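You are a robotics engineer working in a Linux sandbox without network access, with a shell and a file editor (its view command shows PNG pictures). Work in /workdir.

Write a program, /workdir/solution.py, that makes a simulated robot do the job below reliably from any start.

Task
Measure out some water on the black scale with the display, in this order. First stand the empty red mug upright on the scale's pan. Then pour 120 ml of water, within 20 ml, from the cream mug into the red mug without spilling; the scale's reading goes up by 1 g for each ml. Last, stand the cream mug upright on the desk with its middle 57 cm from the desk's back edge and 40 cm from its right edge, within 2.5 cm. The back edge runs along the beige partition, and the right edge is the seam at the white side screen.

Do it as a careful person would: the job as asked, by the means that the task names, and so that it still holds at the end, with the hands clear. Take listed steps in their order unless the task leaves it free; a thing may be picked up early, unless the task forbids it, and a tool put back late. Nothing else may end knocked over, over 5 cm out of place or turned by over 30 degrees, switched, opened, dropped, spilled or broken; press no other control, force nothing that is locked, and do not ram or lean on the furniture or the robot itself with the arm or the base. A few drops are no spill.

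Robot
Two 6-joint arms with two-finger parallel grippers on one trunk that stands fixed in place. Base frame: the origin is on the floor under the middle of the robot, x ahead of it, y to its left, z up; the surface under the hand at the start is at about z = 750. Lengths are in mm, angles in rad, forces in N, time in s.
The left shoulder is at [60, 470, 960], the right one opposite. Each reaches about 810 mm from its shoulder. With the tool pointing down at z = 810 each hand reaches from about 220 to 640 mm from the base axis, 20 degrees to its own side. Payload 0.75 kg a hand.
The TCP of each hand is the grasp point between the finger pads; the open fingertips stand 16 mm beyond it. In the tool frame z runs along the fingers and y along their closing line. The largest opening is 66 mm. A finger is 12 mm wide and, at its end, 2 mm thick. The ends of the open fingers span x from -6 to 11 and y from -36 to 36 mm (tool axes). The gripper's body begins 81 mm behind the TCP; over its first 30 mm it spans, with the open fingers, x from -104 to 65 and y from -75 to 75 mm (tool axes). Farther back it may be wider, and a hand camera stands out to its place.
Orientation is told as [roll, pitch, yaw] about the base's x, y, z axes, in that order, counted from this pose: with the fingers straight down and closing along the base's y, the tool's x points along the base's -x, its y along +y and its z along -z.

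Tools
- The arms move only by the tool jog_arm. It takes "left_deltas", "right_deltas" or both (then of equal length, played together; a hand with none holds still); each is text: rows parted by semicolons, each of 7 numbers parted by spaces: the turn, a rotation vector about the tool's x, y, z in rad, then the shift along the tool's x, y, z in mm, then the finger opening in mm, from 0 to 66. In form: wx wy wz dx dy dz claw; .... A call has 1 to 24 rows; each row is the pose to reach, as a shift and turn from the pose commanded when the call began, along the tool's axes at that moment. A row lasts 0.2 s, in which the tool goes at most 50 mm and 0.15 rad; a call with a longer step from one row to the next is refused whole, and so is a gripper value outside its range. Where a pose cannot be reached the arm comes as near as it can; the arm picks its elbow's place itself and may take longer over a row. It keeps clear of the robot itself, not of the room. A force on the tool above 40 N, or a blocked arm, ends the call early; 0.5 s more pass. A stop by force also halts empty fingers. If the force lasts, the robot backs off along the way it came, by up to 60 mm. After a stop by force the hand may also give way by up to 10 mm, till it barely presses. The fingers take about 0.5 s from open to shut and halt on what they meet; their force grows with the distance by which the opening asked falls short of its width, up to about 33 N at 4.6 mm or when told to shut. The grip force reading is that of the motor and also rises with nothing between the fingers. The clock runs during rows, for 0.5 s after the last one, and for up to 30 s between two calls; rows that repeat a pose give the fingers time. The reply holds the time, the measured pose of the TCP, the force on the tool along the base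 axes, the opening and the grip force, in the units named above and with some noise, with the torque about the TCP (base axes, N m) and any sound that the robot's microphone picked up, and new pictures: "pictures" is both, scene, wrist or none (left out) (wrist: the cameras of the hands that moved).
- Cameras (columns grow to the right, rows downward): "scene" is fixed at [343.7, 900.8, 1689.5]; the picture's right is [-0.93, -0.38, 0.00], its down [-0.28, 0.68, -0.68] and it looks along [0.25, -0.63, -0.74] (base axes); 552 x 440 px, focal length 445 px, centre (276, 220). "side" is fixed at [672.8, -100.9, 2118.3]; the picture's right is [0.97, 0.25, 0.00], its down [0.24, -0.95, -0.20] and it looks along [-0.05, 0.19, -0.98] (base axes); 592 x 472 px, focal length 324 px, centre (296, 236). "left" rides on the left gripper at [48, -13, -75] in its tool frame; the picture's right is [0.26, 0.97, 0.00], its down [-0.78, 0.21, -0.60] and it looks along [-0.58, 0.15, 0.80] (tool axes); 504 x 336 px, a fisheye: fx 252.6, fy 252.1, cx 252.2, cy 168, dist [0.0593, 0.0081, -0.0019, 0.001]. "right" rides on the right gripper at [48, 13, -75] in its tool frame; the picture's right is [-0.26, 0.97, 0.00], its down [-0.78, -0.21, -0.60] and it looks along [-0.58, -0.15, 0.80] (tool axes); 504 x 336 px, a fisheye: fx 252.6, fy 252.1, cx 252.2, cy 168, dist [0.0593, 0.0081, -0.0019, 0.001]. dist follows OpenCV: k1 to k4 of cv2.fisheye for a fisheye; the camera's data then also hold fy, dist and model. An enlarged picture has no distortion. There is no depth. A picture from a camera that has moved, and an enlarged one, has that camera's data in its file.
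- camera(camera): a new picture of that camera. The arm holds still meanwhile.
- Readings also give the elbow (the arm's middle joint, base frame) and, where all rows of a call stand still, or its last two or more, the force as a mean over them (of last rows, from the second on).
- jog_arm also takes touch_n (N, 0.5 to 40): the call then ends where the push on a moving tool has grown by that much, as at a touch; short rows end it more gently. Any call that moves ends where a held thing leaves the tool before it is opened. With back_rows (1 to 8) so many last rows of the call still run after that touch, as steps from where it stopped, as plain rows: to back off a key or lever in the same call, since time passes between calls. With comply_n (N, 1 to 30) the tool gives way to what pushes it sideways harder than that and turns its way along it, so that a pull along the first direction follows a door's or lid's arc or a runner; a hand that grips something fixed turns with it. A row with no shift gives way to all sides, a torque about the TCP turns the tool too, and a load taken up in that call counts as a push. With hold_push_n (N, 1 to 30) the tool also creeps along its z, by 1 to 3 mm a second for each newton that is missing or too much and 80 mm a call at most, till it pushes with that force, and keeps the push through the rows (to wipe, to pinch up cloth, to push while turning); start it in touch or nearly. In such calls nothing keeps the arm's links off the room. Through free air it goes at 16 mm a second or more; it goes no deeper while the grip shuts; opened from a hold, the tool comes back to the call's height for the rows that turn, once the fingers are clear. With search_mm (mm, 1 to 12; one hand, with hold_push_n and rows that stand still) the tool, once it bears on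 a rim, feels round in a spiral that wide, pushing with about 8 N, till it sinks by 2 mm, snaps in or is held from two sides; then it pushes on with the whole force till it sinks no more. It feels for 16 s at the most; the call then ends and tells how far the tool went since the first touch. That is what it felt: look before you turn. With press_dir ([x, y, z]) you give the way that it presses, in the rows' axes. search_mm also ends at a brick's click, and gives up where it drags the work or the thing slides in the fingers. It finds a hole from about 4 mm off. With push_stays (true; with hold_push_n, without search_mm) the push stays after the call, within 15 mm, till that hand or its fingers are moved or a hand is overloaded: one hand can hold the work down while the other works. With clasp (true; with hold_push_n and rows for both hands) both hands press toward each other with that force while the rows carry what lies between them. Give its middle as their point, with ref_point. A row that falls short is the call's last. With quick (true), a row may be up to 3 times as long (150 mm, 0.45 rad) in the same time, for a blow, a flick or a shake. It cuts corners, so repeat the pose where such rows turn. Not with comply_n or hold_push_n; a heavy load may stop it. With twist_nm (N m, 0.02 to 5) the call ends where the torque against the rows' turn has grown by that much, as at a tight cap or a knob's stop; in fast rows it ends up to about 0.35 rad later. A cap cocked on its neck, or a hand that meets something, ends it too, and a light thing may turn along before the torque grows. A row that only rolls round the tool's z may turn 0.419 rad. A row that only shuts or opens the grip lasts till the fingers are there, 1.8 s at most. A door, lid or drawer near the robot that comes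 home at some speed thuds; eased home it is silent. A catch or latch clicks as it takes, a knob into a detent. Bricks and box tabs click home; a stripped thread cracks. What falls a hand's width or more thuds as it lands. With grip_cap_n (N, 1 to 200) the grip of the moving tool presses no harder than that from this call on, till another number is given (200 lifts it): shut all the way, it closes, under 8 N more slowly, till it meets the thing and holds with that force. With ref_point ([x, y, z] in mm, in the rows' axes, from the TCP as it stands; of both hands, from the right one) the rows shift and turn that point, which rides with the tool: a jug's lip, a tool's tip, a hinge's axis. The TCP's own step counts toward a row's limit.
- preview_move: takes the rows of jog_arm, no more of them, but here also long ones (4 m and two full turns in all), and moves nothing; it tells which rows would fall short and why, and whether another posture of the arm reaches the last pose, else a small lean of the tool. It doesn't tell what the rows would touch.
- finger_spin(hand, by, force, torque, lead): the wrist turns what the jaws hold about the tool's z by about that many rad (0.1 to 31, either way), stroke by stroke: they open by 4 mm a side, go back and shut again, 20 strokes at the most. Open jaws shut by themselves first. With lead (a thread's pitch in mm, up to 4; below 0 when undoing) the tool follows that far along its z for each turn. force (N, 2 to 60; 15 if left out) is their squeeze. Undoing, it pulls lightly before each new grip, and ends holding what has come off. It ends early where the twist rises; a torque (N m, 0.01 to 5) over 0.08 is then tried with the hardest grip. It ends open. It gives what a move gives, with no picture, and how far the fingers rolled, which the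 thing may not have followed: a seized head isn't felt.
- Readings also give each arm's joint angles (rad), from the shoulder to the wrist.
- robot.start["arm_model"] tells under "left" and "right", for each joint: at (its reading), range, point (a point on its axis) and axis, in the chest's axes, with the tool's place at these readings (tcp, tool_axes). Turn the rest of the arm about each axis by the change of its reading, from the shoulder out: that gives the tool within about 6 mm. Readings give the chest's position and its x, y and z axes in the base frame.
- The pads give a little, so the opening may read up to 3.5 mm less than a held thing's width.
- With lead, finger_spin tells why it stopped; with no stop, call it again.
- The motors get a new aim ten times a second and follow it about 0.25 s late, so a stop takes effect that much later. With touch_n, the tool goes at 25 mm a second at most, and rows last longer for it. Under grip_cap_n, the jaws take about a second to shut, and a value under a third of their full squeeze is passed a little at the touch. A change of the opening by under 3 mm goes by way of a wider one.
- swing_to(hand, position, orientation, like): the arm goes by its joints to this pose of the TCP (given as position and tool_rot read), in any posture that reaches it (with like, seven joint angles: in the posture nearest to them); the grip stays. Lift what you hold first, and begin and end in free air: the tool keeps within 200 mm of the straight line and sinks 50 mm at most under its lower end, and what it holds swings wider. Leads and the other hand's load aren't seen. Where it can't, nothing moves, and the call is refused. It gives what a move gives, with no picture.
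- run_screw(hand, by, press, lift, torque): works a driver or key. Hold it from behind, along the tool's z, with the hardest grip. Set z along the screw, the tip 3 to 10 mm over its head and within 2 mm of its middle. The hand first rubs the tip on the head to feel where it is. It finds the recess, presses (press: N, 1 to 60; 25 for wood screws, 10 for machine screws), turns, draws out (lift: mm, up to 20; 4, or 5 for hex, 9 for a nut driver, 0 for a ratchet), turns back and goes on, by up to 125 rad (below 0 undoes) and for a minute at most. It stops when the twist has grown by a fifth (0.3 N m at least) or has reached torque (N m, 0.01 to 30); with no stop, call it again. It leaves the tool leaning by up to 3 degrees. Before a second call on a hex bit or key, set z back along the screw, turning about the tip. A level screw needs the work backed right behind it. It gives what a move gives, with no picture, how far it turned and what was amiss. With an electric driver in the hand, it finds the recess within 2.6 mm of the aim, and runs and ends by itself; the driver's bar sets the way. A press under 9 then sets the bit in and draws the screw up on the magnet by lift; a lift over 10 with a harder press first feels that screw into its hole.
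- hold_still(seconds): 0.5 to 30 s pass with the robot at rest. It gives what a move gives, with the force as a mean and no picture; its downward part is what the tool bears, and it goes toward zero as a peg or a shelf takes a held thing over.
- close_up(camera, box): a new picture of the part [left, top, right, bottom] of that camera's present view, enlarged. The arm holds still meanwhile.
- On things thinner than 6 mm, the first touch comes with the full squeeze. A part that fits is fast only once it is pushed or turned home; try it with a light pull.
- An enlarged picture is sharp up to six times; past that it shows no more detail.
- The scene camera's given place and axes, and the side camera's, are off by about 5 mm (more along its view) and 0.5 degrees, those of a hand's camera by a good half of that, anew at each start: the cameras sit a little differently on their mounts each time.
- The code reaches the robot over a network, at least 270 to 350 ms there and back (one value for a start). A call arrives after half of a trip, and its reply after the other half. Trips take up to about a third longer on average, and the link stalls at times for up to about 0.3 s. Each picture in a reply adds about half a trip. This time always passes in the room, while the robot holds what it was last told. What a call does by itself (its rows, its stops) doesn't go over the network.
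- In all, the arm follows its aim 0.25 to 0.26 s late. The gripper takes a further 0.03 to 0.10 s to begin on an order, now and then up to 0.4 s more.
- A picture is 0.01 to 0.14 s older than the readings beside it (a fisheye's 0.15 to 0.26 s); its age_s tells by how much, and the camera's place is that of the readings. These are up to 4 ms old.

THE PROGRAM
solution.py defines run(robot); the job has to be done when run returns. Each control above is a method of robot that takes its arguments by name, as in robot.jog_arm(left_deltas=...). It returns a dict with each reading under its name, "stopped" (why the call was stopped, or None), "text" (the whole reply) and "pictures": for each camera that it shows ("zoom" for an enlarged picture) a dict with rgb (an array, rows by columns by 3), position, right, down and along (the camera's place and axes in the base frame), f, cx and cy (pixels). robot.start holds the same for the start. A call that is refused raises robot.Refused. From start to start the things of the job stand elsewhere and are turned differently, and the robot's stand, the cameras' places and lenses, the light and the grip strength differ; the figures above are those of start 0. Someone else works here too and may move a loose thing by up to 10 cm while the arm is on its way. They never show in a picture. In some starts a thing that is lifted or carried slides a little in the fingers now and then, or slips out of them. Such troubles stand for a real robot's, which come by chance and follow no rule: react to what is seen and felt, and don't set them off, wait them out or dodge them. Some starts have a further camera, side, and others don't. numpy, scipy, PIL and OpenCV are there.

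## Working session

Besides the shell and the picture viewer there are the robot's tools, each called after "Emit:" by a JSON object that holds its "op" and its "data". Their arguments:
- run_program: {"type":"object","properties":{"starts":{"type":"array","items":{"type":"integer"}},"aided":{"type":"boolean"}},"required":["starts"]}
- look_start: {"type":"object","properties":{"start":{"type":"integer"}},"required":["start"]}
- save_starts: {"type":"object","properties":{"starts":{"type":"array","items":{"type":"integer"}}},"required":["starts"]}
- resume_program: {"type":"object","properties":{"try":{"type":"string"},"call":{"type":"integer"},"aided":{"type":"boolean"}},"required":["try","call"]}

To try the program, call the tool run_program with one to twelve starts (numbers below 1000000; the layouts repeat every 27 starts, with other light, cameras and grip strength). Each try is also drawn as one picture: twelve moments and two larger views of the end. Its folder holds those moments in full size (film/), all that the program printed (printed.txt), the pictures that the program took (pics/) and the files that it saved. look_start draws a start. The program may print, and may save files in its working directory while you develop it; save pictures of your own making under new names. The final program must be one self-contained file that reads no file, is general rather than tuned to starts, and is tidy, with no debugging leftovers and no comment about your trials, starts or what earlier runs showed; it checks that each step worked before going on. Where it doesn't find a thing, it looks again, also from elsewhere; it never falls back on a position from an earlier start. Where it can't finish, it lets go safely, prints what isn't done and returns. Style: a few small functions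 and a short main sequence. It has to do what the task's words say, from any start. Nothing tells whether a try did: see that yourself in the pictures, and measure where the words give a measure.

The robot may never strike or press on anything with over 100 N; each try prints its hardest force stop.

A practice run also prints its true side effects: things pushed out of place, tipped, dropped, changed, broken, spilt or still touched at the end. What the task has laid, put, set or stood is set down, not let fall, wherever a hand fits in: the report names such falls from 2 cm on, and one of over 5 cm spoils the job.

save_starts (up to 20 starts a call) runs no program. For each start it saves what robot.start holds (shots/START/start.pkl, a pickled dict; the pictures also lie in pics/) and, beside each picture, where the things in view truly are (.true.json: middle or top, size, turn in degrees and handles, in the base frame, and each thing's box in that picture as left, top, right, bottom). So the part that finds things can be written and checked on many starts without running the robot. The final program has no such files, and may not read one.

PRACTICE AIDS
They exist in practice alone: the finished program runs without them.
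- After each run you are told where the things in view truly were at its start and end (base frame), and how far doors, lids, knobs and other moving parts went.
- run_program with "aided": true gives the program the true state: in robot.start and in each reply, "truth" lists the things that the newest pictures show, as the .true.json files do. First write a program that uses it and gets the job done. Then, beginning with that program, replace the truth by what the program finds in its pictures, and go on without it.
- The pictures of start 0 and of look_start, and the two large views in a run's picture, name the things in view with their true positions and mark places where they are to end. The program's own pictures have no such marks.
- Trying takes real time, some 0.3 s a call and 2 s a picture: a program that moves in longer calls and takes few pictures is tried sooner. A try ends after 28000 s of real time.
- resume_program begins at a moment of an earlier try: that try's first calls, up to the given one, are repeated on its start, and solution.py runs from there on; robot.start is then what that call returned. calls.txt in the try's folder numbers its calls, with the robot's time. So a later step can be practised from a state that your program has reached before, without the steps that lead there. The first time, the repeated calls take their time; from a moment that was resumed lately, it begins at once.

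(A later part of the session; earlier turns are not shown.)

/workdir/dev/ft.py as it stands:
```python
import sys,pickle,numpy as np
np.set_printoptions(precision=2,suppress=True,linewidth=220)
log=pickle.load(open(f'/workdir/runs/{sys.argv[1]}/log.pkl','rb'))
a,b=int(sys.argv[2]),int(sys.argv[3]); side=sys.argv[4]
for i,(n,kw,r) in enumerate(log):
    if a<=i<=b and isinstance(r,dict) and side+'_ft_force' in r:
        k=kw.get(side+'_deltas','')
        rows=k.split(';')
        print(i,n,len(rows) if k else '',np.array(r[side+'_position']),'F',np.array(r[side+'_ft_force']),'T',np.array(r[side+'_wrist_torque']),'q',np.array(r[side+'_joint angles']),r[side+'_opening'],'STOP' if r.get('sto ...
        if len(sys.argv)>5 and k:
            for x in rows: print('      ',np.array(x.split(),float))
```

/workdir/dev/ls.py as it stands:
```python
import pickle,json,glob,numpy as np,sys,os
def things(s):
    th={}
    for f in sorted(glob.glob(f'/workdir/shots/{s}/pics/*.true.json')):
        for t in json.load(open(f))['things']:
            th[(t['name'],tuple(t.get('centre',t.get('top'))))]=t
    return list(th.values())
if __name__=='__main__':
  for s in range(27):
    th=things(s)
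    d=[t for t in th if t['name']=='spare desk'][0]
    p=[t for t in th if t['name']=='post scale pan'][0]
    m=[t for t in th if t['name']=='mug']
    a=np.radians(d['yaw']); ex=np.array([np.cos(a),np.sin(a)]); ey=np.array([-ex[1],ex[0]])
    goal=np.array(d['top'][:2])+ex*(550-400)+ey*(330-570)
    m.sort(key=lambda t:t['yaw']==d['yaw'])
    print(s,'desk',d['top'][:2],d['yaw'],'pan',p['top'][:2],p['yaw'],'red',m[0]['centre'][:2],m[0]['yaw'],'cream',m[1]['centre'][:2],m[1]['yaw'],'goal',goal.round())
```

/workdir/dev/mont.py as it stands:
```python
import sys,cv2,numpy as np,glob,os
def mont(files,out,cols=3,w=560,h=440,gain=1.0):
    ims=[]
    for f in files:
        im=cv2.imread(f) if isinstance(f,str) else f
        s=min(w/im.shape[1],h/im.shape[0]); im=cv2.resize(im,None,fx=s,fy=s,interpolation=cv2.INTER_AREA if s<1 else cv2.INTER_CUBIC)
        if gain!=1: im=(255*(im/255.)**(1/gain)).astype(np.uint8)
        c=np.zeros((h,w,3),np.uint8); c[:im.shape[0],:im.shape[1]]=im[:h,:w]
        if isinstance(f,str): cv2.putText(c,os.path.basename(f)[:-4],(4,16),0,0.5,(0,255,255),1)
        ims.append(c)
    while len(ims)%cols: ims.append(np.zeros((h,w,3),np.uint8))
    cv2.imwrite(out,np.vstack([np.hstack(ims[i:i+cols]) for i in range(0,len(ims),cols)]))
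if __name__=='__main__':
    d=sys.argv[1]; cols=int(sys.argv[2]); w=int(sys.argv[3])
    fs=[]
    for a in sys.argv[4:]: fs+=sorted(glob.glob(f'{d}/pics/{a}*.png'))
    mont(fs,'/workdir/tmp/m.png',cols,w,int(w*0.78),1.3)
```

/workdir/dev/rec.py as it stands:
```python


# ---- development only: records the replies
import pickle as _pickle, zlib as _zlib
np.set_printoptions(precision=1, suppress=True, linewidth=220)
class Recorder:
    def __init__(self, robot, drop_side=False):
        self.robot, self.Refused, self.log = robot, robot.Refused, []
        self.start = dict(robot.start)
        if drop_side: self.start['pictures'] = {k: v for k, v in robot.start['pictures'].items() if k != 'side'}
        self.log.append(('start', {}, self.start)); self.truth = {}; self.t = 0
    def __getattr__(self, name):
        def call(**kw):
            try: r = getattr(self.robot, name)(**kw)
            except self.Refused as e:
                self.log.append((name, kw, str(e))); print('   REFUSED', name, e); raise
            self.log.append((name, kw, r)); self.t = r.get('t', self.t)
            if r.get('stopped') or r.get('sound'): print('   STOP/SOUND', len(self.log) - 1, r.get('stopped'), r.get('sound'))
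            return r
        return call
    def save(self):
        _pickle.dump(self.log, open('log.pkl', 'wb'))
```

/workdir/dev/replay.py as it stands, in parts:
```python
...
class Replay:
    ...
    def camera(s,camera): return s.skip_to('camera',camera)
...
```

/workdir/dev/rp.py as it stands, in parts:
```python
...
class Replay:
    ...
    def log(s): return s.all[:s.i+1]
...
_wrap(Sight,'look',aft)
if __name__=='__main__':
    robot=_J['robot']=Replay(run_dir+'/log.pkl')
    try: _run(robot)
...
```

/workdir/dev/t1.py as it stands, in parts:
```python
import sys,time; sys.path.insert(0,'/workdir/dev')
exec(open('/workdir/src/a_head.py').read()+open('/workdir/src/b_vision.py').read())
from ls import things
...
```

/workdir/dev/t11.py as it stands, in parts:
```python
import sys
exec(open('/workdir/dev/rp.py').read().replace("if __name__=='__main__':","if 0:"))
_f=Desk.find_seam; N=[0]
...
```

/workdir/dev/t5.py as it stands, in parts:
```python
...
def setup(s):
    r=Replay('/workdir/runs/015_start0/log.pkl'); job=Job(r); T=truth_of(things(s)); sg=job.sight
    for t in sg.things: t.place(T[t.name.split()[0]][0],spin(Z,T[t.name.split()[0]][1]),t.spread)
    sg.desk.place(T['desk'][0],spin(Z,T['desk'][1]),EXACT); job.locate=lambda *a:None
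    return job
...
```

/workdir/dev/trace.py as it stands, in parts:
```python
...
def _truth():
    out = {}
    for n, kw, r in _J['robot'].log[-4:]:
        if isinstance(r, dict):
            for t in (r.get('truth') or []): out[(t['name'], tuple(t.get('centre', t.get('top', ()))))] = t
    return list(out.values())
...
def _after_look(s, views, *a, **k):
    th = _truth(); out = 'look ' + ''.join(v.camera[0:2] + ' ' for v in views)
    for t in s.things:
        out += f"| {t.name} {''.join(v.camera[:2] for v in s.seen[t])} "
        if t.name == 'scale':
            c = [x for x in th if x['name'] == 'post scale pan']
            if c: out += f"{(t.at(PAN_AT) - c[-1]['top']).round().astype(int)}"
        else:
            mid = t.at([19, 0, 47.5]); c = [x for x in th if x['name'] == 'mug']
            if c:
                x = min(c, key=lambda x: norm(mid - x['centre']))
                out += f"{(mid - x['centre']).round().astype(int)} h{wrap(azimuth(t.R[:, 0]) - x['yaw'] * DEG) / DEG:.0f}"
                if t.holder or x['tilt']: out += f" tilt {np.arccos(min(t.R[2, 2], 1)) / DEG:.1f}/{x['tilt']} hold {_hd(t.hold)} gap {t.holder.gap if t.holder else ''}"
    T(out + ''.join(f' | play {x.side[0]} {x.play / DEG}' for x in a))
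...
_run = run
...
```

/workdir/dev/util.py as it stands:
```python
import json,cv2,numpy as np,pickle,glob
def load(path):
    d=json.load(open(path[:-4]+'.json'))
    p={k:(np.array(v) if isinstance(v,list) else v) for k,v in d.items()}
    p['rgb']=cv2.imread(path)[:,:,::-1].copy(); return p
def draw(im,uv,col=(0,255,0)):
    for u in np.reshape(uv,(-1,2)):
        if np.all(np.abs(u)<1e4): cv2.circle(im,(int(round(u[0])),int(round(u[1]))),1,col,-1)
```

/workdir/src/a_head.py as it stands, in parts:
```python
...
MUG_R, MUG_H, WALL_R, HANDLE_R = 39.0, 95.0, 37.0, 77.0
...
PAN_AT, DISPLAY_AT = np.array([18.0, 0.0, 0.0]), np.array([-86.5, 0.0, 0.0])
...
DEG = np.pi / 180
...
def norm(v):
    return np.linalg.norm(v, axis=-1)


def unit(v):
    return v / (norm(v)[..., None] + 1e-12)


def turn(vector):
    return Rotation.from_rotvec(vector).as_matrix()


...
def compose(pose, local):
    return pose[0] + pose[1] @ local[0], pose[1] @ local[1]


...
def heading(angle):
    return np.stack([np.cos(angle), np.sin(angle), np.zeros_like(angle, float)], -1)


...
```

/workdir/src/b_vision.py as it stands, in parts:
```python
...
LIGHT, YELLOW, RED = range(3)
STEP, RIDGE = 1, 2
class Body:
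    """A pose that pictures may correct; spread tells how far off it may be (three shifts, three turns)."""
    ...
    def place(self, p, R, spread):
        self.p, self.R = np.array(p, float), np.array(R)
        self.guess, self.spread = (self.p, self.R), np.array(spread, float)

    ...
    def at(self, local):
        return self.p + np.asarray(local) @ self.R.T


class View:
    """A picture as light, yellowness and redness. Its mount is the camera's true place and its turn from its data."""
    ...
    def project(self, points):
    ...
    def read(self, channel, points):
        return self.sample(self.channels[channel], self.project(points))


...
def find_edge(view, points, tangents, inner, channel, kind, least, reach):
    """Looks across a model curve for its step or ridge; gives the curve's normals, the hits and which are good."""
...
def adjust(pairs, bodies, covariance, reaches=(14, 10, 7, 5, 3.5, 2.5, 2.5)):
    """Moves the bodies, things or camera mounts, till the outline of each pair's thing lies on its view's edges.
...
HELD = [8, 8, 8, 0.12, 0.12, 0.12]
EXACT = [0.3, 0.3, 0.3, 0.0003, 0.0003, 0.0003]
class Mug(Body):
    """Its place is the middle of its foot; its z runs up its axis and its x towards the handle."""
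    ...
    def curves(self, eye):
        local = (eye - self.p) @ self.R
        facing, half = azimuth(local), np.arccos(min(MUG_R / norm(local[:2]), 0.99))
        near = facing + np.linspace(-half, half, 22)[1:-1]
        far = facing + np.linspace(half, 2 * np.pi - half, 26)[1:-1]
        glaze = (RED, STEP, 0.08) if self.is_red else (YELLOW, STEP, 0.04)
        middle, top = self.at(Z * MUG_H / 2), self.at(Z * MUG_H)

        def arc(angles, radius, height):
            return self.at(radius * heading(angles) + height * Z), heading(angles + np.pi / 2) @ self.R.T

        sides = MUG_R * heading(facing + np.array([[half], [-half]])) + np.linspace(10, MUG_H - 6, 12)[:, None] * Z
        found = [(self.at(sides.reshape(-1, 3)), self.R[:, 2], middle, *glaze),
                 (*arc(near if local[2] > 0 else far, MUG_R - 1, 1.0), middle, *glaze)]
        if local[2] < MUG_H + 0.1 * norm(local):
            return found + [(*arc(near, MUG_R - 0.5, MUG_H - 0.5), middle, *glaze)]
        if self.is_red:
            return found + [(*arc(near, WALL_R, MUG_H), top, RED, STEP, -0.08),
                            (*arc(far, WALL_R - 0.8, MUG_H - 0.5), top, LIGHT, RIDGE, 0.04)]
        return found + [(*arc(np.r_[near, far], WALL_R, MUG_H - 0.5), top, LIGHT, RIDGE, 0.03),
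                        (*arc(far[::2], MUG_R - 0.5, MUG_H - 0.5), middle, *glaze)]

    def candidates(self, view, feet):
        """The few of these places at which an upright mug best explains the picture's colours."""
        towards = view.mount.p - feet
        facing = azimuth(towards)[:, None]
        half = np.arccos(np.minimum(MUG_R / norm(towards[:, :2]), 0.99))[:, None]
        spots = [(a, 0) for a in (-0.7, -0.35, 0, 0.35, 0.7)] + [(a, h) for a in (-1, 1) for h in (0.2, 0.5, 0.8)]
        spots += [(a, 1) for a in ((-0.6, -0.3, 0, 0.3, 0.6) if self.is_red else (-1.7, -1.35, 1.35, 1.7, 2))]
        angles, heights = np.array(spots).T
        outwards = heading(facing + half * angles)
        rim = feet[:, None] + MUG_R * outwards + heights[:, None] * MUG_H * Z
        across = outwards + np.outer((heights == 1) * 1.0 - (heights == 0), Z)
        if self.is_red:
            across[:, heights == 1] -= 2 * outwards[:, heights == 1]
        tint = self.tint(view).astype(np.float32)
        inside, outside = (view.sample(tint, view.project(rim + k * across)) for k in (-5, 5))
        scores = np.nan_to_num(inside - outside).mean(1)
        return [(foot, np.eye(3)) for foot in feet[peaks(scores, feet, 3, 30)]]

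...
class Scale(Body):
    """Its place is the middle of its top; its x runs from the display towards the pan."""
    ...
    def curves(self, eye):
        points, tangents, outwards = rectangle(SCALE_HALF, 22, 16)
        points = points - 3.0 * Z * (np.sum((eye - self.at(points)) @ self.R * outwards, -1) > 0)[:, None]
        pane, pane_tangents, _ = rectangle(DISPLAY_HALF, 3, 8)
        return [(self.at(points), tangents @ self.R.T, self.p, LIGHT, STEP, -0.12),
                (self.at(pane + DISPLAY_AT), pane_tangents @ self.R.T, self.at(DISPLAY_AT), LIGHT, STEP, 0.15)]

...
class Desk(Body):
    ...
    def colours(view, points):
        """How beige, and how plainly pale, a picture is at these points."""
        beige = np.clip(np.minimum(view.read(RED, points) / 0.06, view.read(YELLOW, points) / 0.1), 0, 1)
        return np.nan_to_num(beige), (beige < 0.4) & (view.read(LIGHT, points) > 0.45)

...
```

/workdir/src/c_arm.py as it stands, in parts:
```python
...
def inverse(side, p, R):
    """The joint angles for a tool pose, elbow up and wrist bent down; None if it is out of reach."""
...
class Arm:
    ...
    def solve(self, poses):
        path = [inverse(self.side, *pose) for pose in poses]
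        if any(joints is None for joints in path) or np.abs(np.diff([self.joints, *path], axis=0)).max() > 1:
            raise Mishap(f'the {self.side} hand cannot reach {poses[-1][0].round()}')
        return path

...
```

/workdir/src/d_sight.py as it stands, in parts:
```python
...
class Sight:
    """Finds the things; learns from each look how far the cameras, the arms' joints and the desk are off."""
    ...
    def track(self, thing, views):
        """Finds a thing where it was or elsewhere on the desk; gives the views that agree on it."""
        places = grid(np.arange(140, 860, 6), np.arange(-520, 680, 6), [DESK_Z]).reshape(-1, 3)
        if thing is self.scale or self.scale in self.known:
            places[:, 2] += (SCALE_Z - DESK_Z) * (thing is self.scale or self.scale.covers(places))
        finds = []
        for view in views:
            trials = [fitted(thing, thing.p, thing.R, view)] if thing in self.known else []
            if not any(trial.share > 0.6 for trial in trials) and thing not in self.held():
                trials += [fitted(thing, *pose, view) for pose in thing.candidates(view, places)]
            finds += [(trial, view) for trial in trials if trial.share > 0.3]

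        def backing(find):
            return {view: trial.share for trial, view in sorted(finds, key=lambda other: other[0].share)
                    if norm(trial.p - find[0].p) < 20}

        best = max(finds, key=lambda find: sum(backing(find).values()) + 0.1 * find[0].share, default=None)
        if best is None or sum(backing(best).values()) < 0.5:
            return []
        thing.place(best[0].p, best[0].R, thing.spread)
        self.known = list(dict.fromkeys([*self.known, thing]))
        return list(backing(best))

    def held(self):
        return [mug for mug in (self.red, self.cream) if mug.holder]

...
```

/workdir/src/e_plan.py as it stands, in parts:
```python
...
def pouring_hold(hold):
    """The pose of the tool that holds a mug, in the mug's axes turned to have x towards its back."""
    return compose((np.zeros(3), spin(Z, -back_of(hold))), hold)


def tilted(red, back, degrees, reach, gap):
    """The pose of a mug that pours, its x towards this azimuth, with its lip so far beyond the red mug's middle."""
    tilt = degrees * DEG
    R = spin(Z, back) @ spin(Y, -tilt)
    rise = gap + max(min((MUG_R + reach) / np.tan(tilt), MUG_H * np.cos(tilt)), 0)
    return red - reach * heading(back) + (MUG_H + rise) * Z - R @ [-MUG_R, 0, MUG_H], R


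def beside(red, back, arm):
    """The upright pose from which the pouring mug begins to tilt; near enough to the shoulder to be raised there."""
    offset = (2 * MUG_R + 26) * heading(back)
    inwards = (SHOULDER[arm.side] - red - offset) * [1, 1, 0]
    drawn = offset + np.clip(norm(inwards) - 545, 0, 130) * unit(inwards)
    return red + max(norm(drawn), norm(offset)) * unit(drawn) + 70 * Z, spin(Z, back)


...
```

```bash
cd /workdir/dev; python rp.py 024_start16 57 >/dev/null; cp ../tmp/m.png ../tmp/m1.png; python rp.py 024_start19 156 > /dev/null; python - <<'EOF'
import cv2,numpy as np
a=cv2.imread('/workdir/tmp/m1.png'); b=cv2.imread('/workdir/tmp/m.png'); cv2.imwrite('/workdir/tmp/m.png',np.vstack([a,b]))
EOF
```

```text
(no output)
```

View /workdir/tmp/m.png

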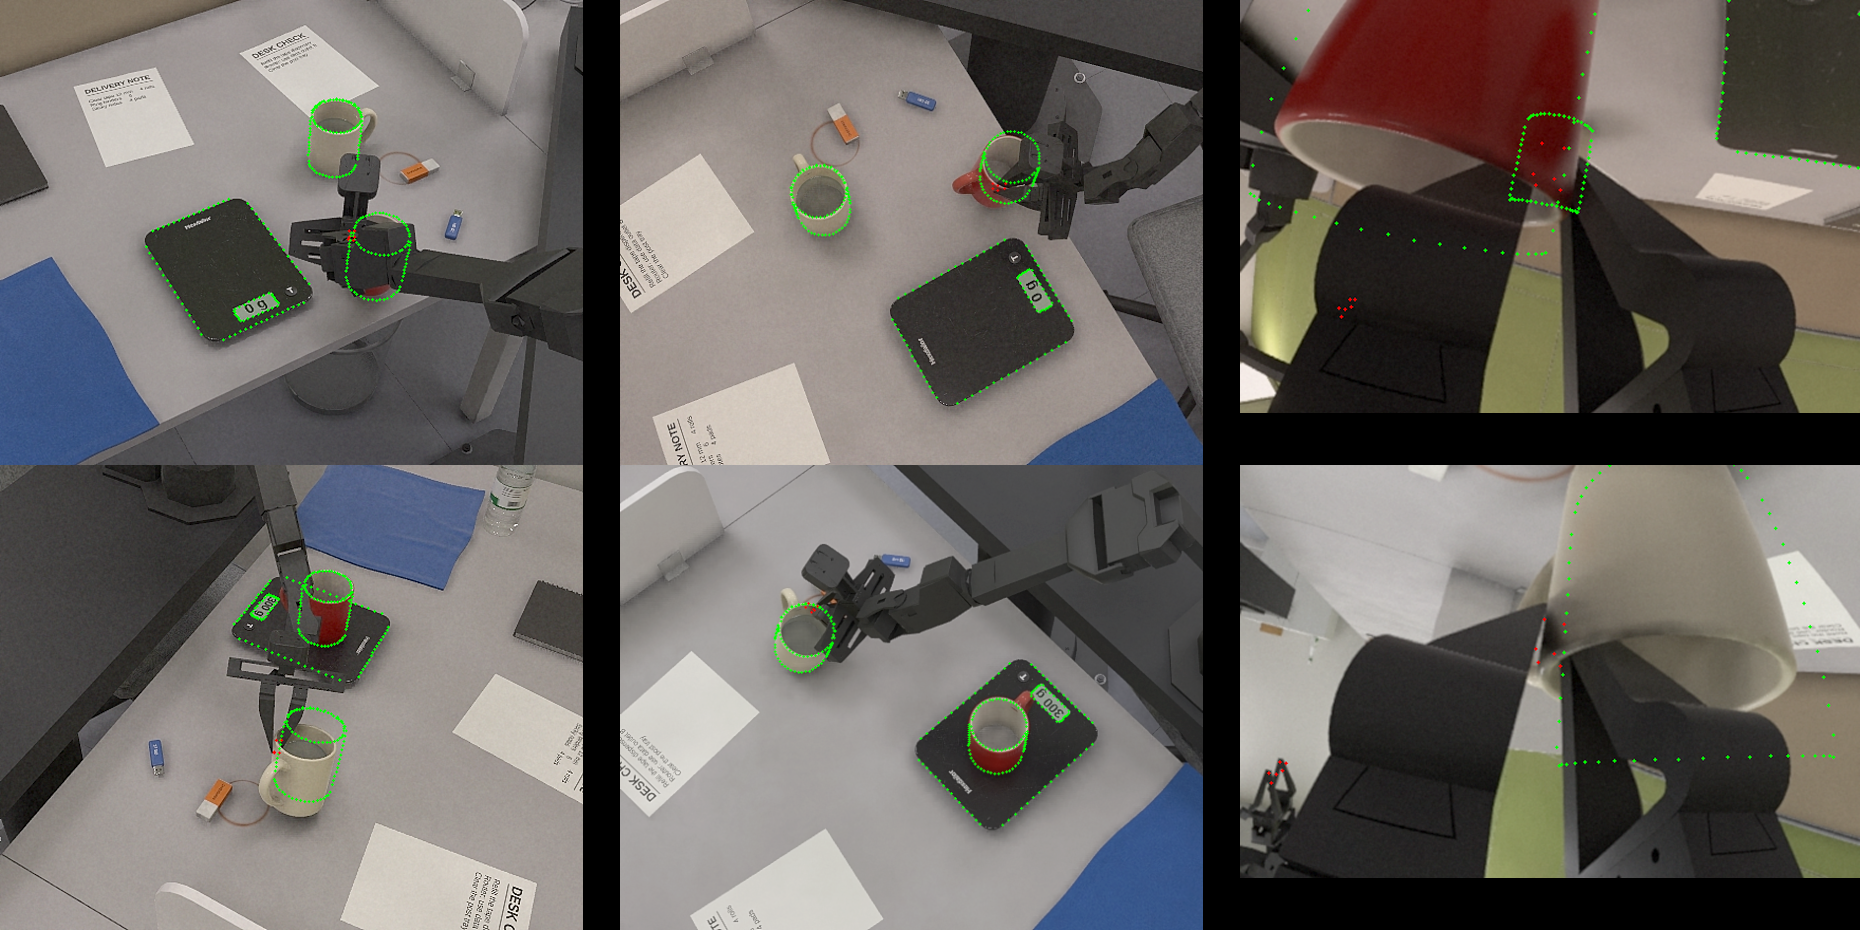

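```bash
cd /workdir; mkdir -p old/src5; cp src/* old/src5/; cd dev; cat > dumpheld.py <<'EOF'
import sys
exec(open('/workdir/dev/rp.py').read().replace("if __name__=='__main__':","if 0:"))
D=[]; _t=Sight.track
def tr(s,thing,views):
    if getattr(thing,'holder',None):
        c=[x for x in _truth() if x['name']=='mug']; x=min(c,key=lambda x:norm(thing.at([19,0,47])-x['centre'])) if c else None
        sc=[x for x in _truth() if x['name']=='post scale pan']
        D.append(dict(i=_J['robot'].i,name=thing.name,p=thing.p,R=thing.R,hold=thing.hold,truth=x,shift=s.scale.at(PAN_AT)-sc[-1]['top'] if sc else np.zeros(3),
          views=[dict(cam=v.camera,pic=v.picture,white=s.white[v.camera],p=v.mount.p,R=v.mount.R) for v in views]))
    return _t(s,thing,views)
Sight.track=tr
robot=_J['robot']=Replay(run_dir+'/log.pkl')
try: _run(robot)
except Done: pass
pickle.dump(D,open(f'/workdir/tmp/held_{sys.argv[1]}.pkl','wb')); print(sys.argv[1],len(D))
EOF
export OMP_NUM_THREADS=1; ls ../runs | grep 024 | SRC=/workdir/old/src5 xargs -P2 -n1 python dumpheld.py | grep 024
```

```text
024_start0 8
024_start1 12
024_start12 12
024_start16 13
024_start2 12
024_start19 7
```

```bash
cd /workdir; python - <<'EOF'
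def sub(p, *pairs):
    s=open(p).read()
    for a,b in pairs:
        assert s.count(a)==1,(p,a,s.count(a))
        s=s.replace(a,b)
    open(p,'w').write(s)
sub('src/b_vision.py',
('''    def candidates(self, view, feet):
        """The few of these places at which an upright mug best explains the picture's colours."""
''','''    def slips(self):
        """The poses that the mug would have if it had swung or slid in the fingers."""
        pinch, axis = self.at(self.hold[0]), self.R @ self.hold[1][:, 1]
        swings = turn(np.outer([0, -9, 9, -18, 18], axis) * DEG)
        return [(pinch + R @ (self.p - slide * self.R[:, 2] - pinch), R @ self.R) for R in swings for slide in (0, 12)][1:]

    def candidates(self, view, feet):
        """The few of these places at which an upright mug best explains the picture's colours."""
        if self.holder:
            return self.slips()
'''))
sub('src/d_sight.py',(" and thing not in self.held():",":"))
EOF
cat > dev/evheld.py <<'EOF'
from replay import *
import glob
drop='noside' in sys.argv; E=[]
class A: pass
for f in sorted(glob.glob('/workdir/tmp/held_*.pkl')):
  for d in pickle.load(open(f,'rb')):
    s=Sight.__new__(Sight); s.scale=Scale(); m=Mug(d['name'],.3); s.red=s.cream=m; m.holder=A; m.hold=d['hold']; m.place(d['p'],d['R'],HELD); s.known=[m]
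    views=[]
    for v in d['views']:
        if drop and v['cam']=='side': continue
        w=View(v['pic'],v['white'],Body(v['p'],v['R'],EXACT)); w.camera=v['cam']; views.append(w)
    t0=time.time(); seen=s.track(m,views); sh=[]
    if seen:
        pairs=[(m,v) for v in seen]; mounts=[v.mount for v in seen if v.camera in('left','right')]
        sh=adjust(pairs,[m]+mounts,np.diag(np.r_[HELD,np.tile([1.5,1.5,1.5,.008,.008,.008],len(mounts))]**2))[0]
    x=d['truth']; 
    if x is None: continue
    # the truth's middle lies 19 mm towards the handle
    tm=np.array(x['centre'])+d['shift']; R=m.R; h=heading(x['yaw']*DEG); k=np.linalg.solve(R[:2,:2],h[:2]); mid=m.at([*(19*unit(k)),47.5])
    e=mid-tm; dt=np.arccos(R[2,2])/DEG-x['tilt']; E.append((norm(e),abs(dt),len(seen)))
    if norm(e)>5 or abs(dt)>2.5 or len(seen)<2: print(f[17:-4],d['i'],d['name'][:3],[v.camera[:2] for v in seen],(np.array(sh)*100).round(),e.round(),round(dt,1),x['tilt'],f'{time.time()-t0:.1f}s')
E=np.array(E); print(len(E),E.mean(0),np.percentile(E,90,axis=0))
EOF
cd dev; python evheld.py > ../tmp/a.txt & python evheld.py noside > ../tmp/b.txt; wait; cat ../tmp/a.txt; echo; cat ../tmp/b.txt
```

```text
_024_start0 97 cre ['ri', 'sc', 'si'] [19. 39. 50.] [-3. -3.  3.] -2.7 9 0.3s
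_024_start0 129 cre ['si'] [62.] [ 2. -3. 19.] -1.3 7 0.3s
_024_start1 128 cre ['le', 'sc', 'si'] [ 9. 14. 59.] [3. 1. 8.] -1.1 9 0.3s
_024_start16 152 cre ['le', 'si'] [25. 66.] [ 3. -2. 14.] -0.3 13 0.3s
_024_start19 194 cre ['si', 'sc'] [61. 29.] [  26. -249.   14.] 28.8 0 0.5s
_024_start2 95 cre ['ri', 'sc', 'si'] [33. 42. 45.] [-3. -4. -3.] -0.6 4 0.3s
_024_start2 199 cre ['le', 'sc', 'si'] [19. 32. 40.] [-1.  0.  5.] 0.7 3 0.4s
64 [7.3 1.4 3.2] [5.1 1.6 4. ]

_024_start0 58 red ['sc', 'le'] [11. 55.] [-7.  0.  3.] -0.3 9 0.3s
_024_start0 97 cre ['ri', 'sc'] [28. 55.] [-4. -4. -2.] -0.3 9 0.3s
_024_start0 129 cre [] [] [ 1.  5. 13.] -6.4 7 0.2s
_024_start0 160 cre ['sc', 'ri'] [38. 48.] [ 3. -0.  5.] 1.2 35 0.4s
_024_start1 64 red ['le', 'sc'] [55. 59.] [-2.  3.  4.] -1.2 2 0.2s
_024_start1 96 cre ['ri', 'sc'] [44. 44.] [-2. -5. -0.] 1.3 4 0.2s
_024_start1 101 cre ['ri', 'sc'] [28. 76.] [-2. -5. -0.] -1.8 12 0.2s
_024_start1 128 cre ['le', 'sc'] [17. 35.] [-1.  4.  6.] -3.4 9 0.3s
_024_start1 153 cre ['sc', 'le', 'ri'] [36. 34. 70.] [0. 1. 5.] -0.9 34 0.3s
_024_start1 189 cre ['le', 'sc', 'ri'] [33. 38. 69.] [-1. -0.  6.] 0.2 35 0.3s
_024_start12 98 cre ['le', 'sc'] [12. 64.] [ 1. -6.  8.] -2.2 15 0.3s
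_024_start12 181 cre ['le', 'sc'] [19. 70.] [ 0. -5.  7.] -2.0 8 0.2s
_024_start16 57 red [] [] [-7.  6.  8.] -8.5 9 0.3s
_024_start16 83 red ['le'] [57.] [-2. -3.  1.] 0.7 13 0.3s
_024_start16 152 cre [] [] [0. 9. 9.] -12.5 13 0.2s
_024_start19 194 cre [] [] [  26. -258.   36.] 17.9 0 0.4s
_024_start2 95 cre ['ri', 'sc'] [32. 53.] [-4. -6. -3.] -0.6 4 0.3s
_024_start2 126 cre ['sc', 'le'] [34. 27.] [-3.  2.  5.] -1.3 8 0.3s
_024_start2 151 cre ['sc', 'ri'] [31. 56.] [ 1. -2.  5.] 1.1 32 0.3s
_024_start2 178 cre ['sc', 'ri'] [34. 64.] [ 3. -0.  4.] -0.4 35 0.3s
_024_start2 199 cre ['le', 'sc'] [20. 49.] [-2.  1.  5.] 0.1 3 0.3s
64 [8.7 1.7 2.1] [7.4 2.2 3. ]
```

```bash
cd /workdir/dev; cat > showheld.py <<'EOF'
from replay import *
class A: pass
ims=[]
for a in sys.argv[1:]:
  r,i=a.split(':')
  for d in pickle.load(open(f'/workdir/tmp/held_{r}.pkl','rb')):
    if d['i']!=int(i): continue
    s=Sight.__new__(Sight); s.scale=Scale(); m=Mug(d['name'],.3); s.red=s.cream=m; m.holder=A; m.hold=d['hold']; m.place(d['p'],d['R'],HELD); s.known=[m]
    views=[View(v['pic'],v['white'],Body(v['p'],v['R'],EXACT)) for v in d['views']]
    seen=s.track(m,views)
    if seen: adjust([(m,v) for v in seen],[m],np.diag(np.array(HELD)**2))
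    v=views[2]; im=v.picture['rgb'][:,:,::-1].copy()
    for points,tangents,inner,*look in m.curves(v.mount.p):
        n,hits,good,_=find_edge(v,points,tangents,inner,*look,4); draw(im,v.project(points)); draw(im,hits[good],(0,0,255))
    ims.append(im); print(a,((v.mount.p-m.p)@m.R).round())
    ims.append(cv2.cvtColor(np.clip(v.channels[YELLOW]*700+60,0,255).astype(np.uint8),cv2.COLOR_GRAY2BGR))
mont(ims,'/workdir/tmp/m.png',4,470,315,1.3)
EOF
python showheld.py 024_start0:129 024_start16:152 024_start1:128 024_start12:98 024_start0:97 024_start0:160
```

```text
024_start0:129 [-88. -52.  91.]
024_start16:152 [-73. -68. 101.]
024_start1:128 [-89. -36. 103.]
024_start12:98 [-69. -61. 117.]
024_start0:97 [ 76. -46. 115.]
024_start0:160 [-88. -43. 115.]
```

View /workdir/tmp/m.png

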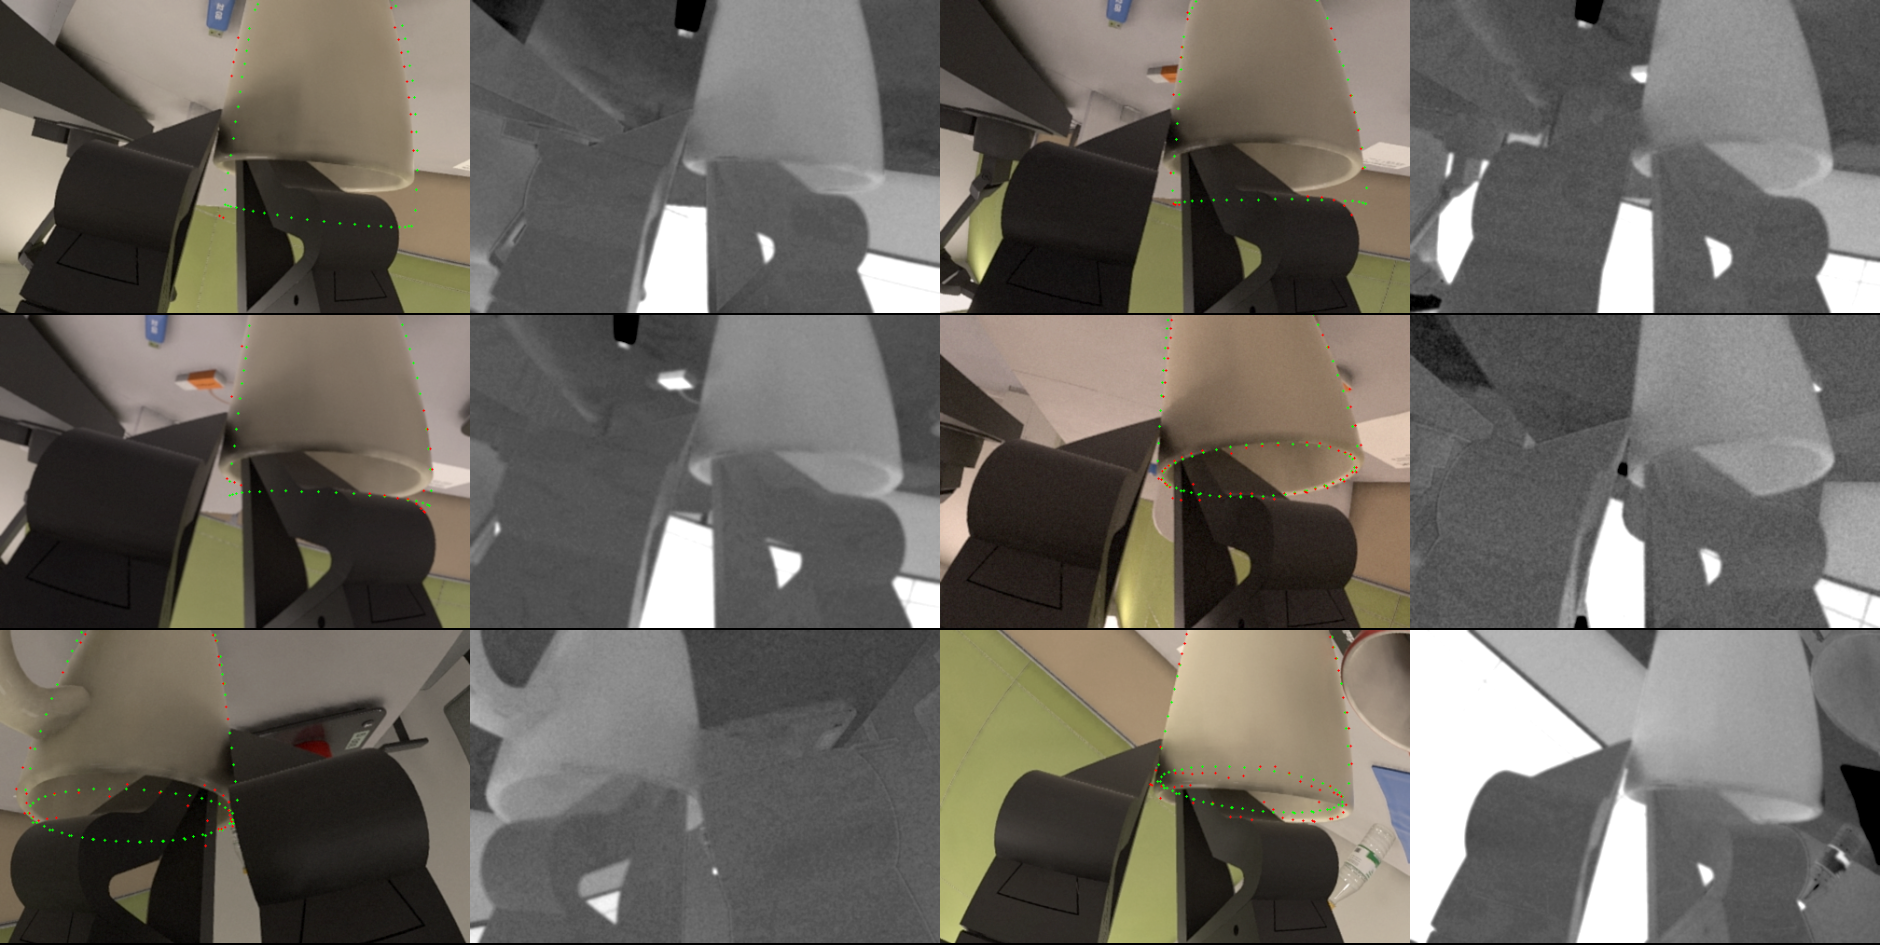

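```bash
cd /workdir; python - <<'EOF'
def sub(p, *pairs):
    s=open(p).read()
    for a,b in pairs:
        assert s.count(a)==1,(p,a,s.count(a))
        s=s.replace(a,b)
    open(p,'w').write(s)
sub('src/b_vision.py',
('''        if local[2] < MUG_H + 0.1 * norm(local):
            return found + [(*arc(near, MUG_R - 0.5, MUG_H - 0.5), middle, *glaze)]
''','''        if self.holder and norm(local) < 200:
            found[1] = (*arc(near, WALL_R - 0.7, MUG_H), middle, LIGHT, STEP, 0.08)
        if local[2] < MUG_H + 0.02 * norm(local):
            return found + [(*arc(near, MUG_R - 0.5, MUG_H - 0.5), middle, *glaze)]
'''))
EOF
cd dev; python evheld.py > ../tmp/a.txt & python evheld.py noside > ../tmp/b.txt; wait; cat ../tmp/a.txt; echo; cat ../tmp/b.txt; python showheld.py 024_start0:129 024_start16:152 024_start1:128 024_start16:57 024_start0:97 024_start0:160
```

```text
_024_start0 97 cre ['ri', 'sc', 'si'] [21. 39. 57.] [-3. -3.  3.] -2.9 9 0.3s
_024_start0 129 cre ['le', 'si'] [23. 55.] [-1. -2.  8.] -1.1 7 0.3s
_024_start0 153 cre ['sc', 'le', 'si', 'ri'] [37. 51. 33. 64.] [ 0. -0.  5.] -0.8 34 0.5s
_024_start0 160 cre ['sc', 'ri', 'le', 'si'] [15. 56. 52. 39.] [ 2. -1.  5.] -0.3 35 0.6s
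_024_start1 128 cre ['le', 'sc', 'si'] [25. 25. 35.] [-0.  3.  3.] -4.7 9 0.3s
_024_start12 181 cre ['le', 'si', 'sc'] [28. 28. 58.] [-1. -3.  5.] -2.7 8 0.3s
_024_start16 83 red ['le', 'si'] [24. 75.] [ 2. -1. 10.] -0.7 13 0.3s
_024_start16 152 cre ['le', 'si'] [29. 65.] [ 3. -2. 13.] -0.7 13 0.3s
_024_start19 96 cre ['le', 'si', 'sc'] [22. 41. 20.] [ 0.  1. 11.] -1.6 13 0.3s
_024_start19 194 cre ['si', 'le', 'sc'] [34. 18. 28.] [  25. -248.   20.] 23.8 0 0.6s
_024_start2 95 cre ['ri', 'sc', 'si'] [38. 37. 46.] [-3. -3. -3.] -1.0 4 0.3s
64 [7.1 1.4 3.3] [5.4 1.7 4. ]

_024_start0 58 red ['sc', 'le'] [10. 60.] [-7.  0.  3.] -0.2 9 0.3s
_024_start0 97 cre ['ri', 'sc'] [36. 55.] [-4. -4. -2.] 0.0 9 0.3s
_024_start0 102 cre ['ri', 'sc'] [18. 58.] [-4.  1.  5.] -0.0 2 0.2s
_024_start0 129 cre ['le'] [34.] [-4. -6.  5.] -2.0 7 0.3s
_024_start0 153 cre ['sc', 'le', 'ri'] [37. 57. 67.] [0. 1. 6.] -0.6 34 0.3s
_024_start0 160 cre ['sc', 'ri', 'le'] [26. 56. 53.] [1. 1. 6.] 0.0 35 0.5s
_024_start1 64 red ['le', 'sc'] [59. 56.] [-2.  3.  4.] -1.0 2 0.1s
_024_start1 96 cre ['ri', 'sc'] [49. 47.] [-3. -5.  0.] 1.2 4 0.2s
_024_start1 101 cre ['ri', 'sc'] [39. 75.] [-2. -5. -0.] -1.7 12 0.2s
_024_start1 153 cre ['sc', 'le', 'ri'] [35. 43. 67.] [0. 2. 5.] -0.8 34 0.4s
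_024_start1 189 cre ['sc', 'le', 'ri'] [38. 42. 70.] [-0. -0.  6.] 0.2 35 0.3s
_024_start12 181 cre ['le', 'sc'] [27. 68.] [ 0. -6.  8.] -1.1 8 0.2s
_024_start16 57 red ['le'] [55.] [-3. -1.  1.] 0.2 9 0.3s
_024_start16 83 red ['le'] [64.] [-2. -3.  1.] 0.7 13 0.3s
_024_start16 152 cre ['le'] [63.] [ 0. -4.  1.] -0.0 13 0.3s
_024_start19 58 red ['le'] [78.] [  4. -12.   4.] 10.1 1 0.0s
_024_start19 194 cre ['le', 'sc'] [22. 24.] [  27. -258.   23.] 12.5 0 0.5s
_024_start2 95 cre ['ri', 'sc'] [41. 54.] [-4. -6. -3.] -0.7 4 0.3s
_024_start2 126 cre ['sc', 'le'] [23. 33.] [-1. -2. -0.] -2.8 8 0.3s
_024_start2 199 cre ['le', 'sc'] [22. 42.] [-2. -7. -5.] 5.9 3 0.3s
64 [8.1 1.3 2.3] [7. 2. 3.]
024_start0:129 [-87. -49. 107.]
024_start16:152 [-74. -67. 103.]
024_start1:128 [-90. -33. 101.]
024_start16:57 [-68.  48. 112.]
024_start0:97 [ 78. -45. 109.]
024_start0:160 [-86. -44. 109.]
```

View /workdir/tmp/m.png

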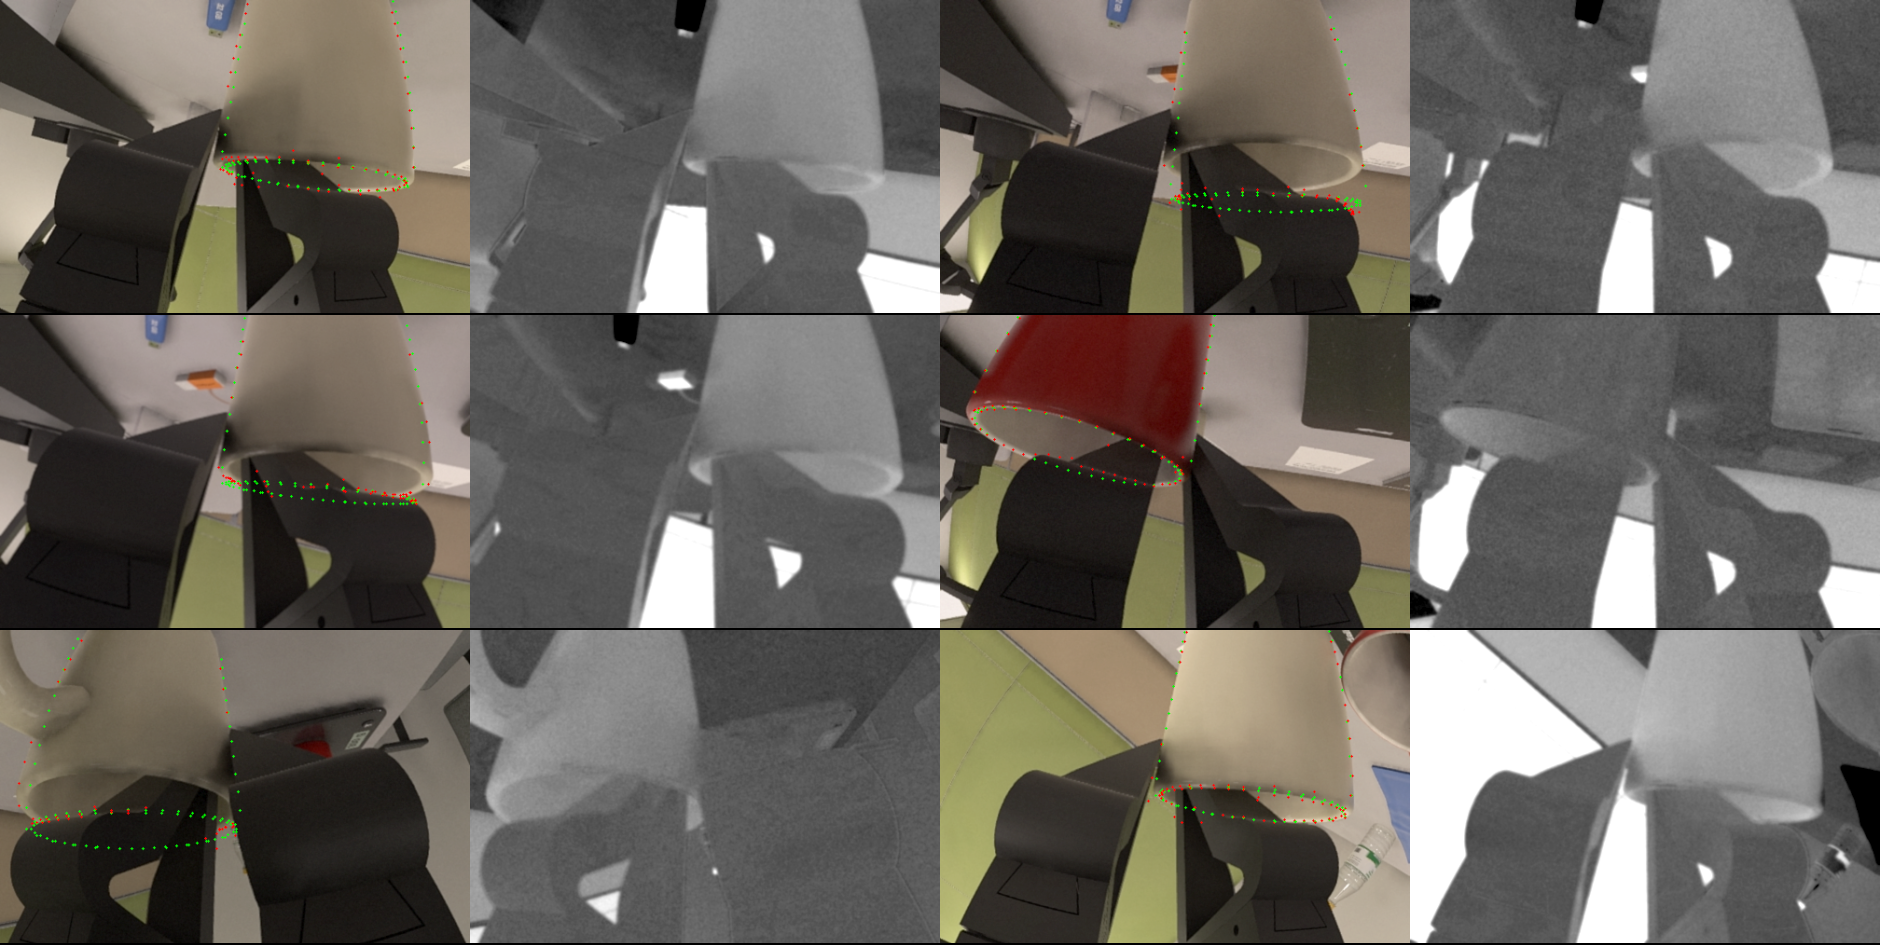

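```bash
cd /workdir; python - <<'EOF'
def sub(p, *pairs):
    s=open(p).read()
    for a,b in pairs:
        assert s.count(a)==1,(p,a,s.count(a))
        s=s.replace(a,b)
    open(p,'w').write(s)
sub('src/b_vision.py',("if self.holder and norm(local) < 200:","if self.holder and norm(local) < 200 and local[2] < MUG_H + 35:"))
sub('src/d_sight.py',
("        best = max(finds, key=lambda find: sum(backing(find).values()) + 0.1 * find[0].share, default=None)\n",
'''        def merit(find):
            nearness = 1 + 2 * (norm(find[0].p - find[1].mount.p) < 200)
            return sum(backing(find).values()) + 0.2 * nearness * find[0].share

        best = max(finds, key=merit, default=None)
'''))
EOF
cd dev; python evheld.py > ../tmp/a.txt & python evheld.py noside > ../tmp/b.txt; wait; cat ../tmp/a.txt; echo; cat ../tmp/b.txt
```

```text
_024_start0 129 cre ['le', 'si'] [59. 42.] [-2. -3.  5.] -0.4 7 0.3s
_024_start0 153 cre ['sc', 'le', 'si', 'ri'] [37. 52. 33. 64.] [ 0. -0.  5.] -0.7 34 0.5s
_024_start19 194 cre ['si', 'le', 'sc'] [30. 19. 25.] [  19. -254.   30.] 6.3 0 0.6s
_024_start2 95 cre ['ri', 'sc', 'si'] [39. 36. 44.] [-3. -3. -3.] -0.9 4 0.3s
64 [6.8 0.9 3.3] [4.4 1.5 4. ]

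_024_start0 58 red ['sc', 'le'] [10. 60.] [-7.  0.  3.] -0.2 9 0.3s
_024_start0 97 cre ['ri', 'sc'] [38. 54.] [-3. -4. -2.] 0.3 9 0.3s
_024_start0 129 cre ['le'] [34.] [-4. -6.  5.] -2.0 7 0.3s
_024_start0 153 cre ['sc', 'le', 'ri'] [38. 56. 67.] [0. 1. 6.] -0.5 34 0.3s
_024_start0 160 cre ['sc', 'ri', 'le'] [33. 58. 52.] [0. 2. 5.] -0.5 35 0.5s
_024_start1 64 red ['le', 'sc'] [59. 56.] [-2.  3.  4.] -1.0 2 0.1s
_024_start1 96 cre ['ri', 'sc'] [47. 46.] [-3. -4.  1.] 1.6 4 0.2s
_024_start1 153 cre ['sc', 'le', 'ri'] [35. 46. 69.] [0. 2. 5.] -0.8 34 0.4s
_024_start1 168 cre ['sc', 'le', 'ri'] [50. 44. 67.] [-1. -0.  5.] -0.6 35 0.4s
_024_start1 189 cre ['le', 'sc', 'ri'] [43. 40. 69.] [-1.  0.  5.] -0.1 35 0.4s
_024_start16 57 red ['le'] [55.] [-3. -1.  1.] 0.2 9 0.3s
_024_start16 83 red ['le'] [64.] [-2. -3.  1.] 0.7 13 0.3s
_024_start16 152 cre ['le'] [63.] [ 0. -4.  1.] -0.0 13 0.3s
_024_start19 120 cre ['le', 'ri', 'sc'] [37. 53. 53.] [ 1. -4.  3.] -0.0 35 0.4s
_024_start19 194 cre ['le', 'sc'] [27. 30.] [  19. -253.   31.] 6.2 0 0.5s
_024_start2 95 cre ['ri', 'sc'] [41. 50.] [-4. -5. -2.] -0.6 4 0.3s
_024_start2 178 cre ['le', 'sc', 'ri'] [23. 23. 19.] [-1. -0. -6.] -4.6 35 0.3s
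64 [7.7 0.9 2.3] [5.5 1.7 3. ]
```

```bash
cd /workdir/dev; python ft.py 024_start19 112 116 left | cut -c1-150; cat > t12.py <<'EOF'
from t5 import *
np.set_printoptions(precision=2)
job=setup(19); red=job.scale.at(PAN_AT); arm=job.arms[0]
for back in (-30,-40,-90):
    h=pouring_hold(pinch(37*DEG,-1))
    print(back,inverse('left',*compose(beside(red,back*DEG,arm),h)))
    for t in (34,47,60,72,85): print('  ',t,inverse('left',*compose(tilted(red,back*DEG,t,0,14),h)))
EOF
python t12.py
```

```text
113 jog_arm 8 [477.  209.5 927.7] F [-0.3 -0.3 -7.9] T [-0.17 -0.22 -0.15] q [ 0.79  0.34  0.    1.7  -0.76  0.92  1.4 ] 6.8 
114 jog_arm 17 [414.3 254.7 968.6] F [ 4.4 -2.5 -7.2] T [-0.15  0.22 -0.32] q [ 0.81 -0.07  0.    2.34 -1.64  0.59  2.52] 6.7 
-30 [ 0.72  0.39  1.66 -0.75  0.96  1.59]
   34 [ 0.81  0.04  2.26 -1.59  0.76  2.7 ]
   47 [ 0.84  0.1   2.39 -1.96  0.91 -3.08]
   60 [ 0.86  0.19  2.48 -2.17  1.17 -2.71]
   72 [ 0.88  0.32  2.52 -2.25  1.45 -2.45]
   85 [ 0.89  0.49  2.53 -2.25  1.75 -2.21]
-40 [ 0.75  0.34  1.75 -0.76  0.85  1.5 ]
   34 [ 0.78 -0.02  2.34 -1.77  0.61  2.75]
   47 [ 0.79  0.04  2.48 -2.22  0.81 -2.96]
   60 [ 0.8   0.14  2.57 -2.43  1.12 -2.6 ]
   72 [ 0.8   0.29  2.61 -2.5   1.44 -2.36]
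   85 [ 0.81  0.48  2.61 -2.49  1.79 -2.13]
-90 [ 0.82  0.02  2.21 -0.47  0.31  0.64]
   34 [ 0.35 -0.17  2.52  1.88  0.56 -1.7 ]
   47 [ 0.24 -0.05  2.59  2.1   0.88 -1.91]
   60 [ 0.15  0.11  2.63  2.17  1.21 -1.99]
   72 [ 0.08  0.28  2.63  2.18  1.51 -2.03]
   85 [ 0.05  0.48  2.6   2.18  1.8  -2.05]
```

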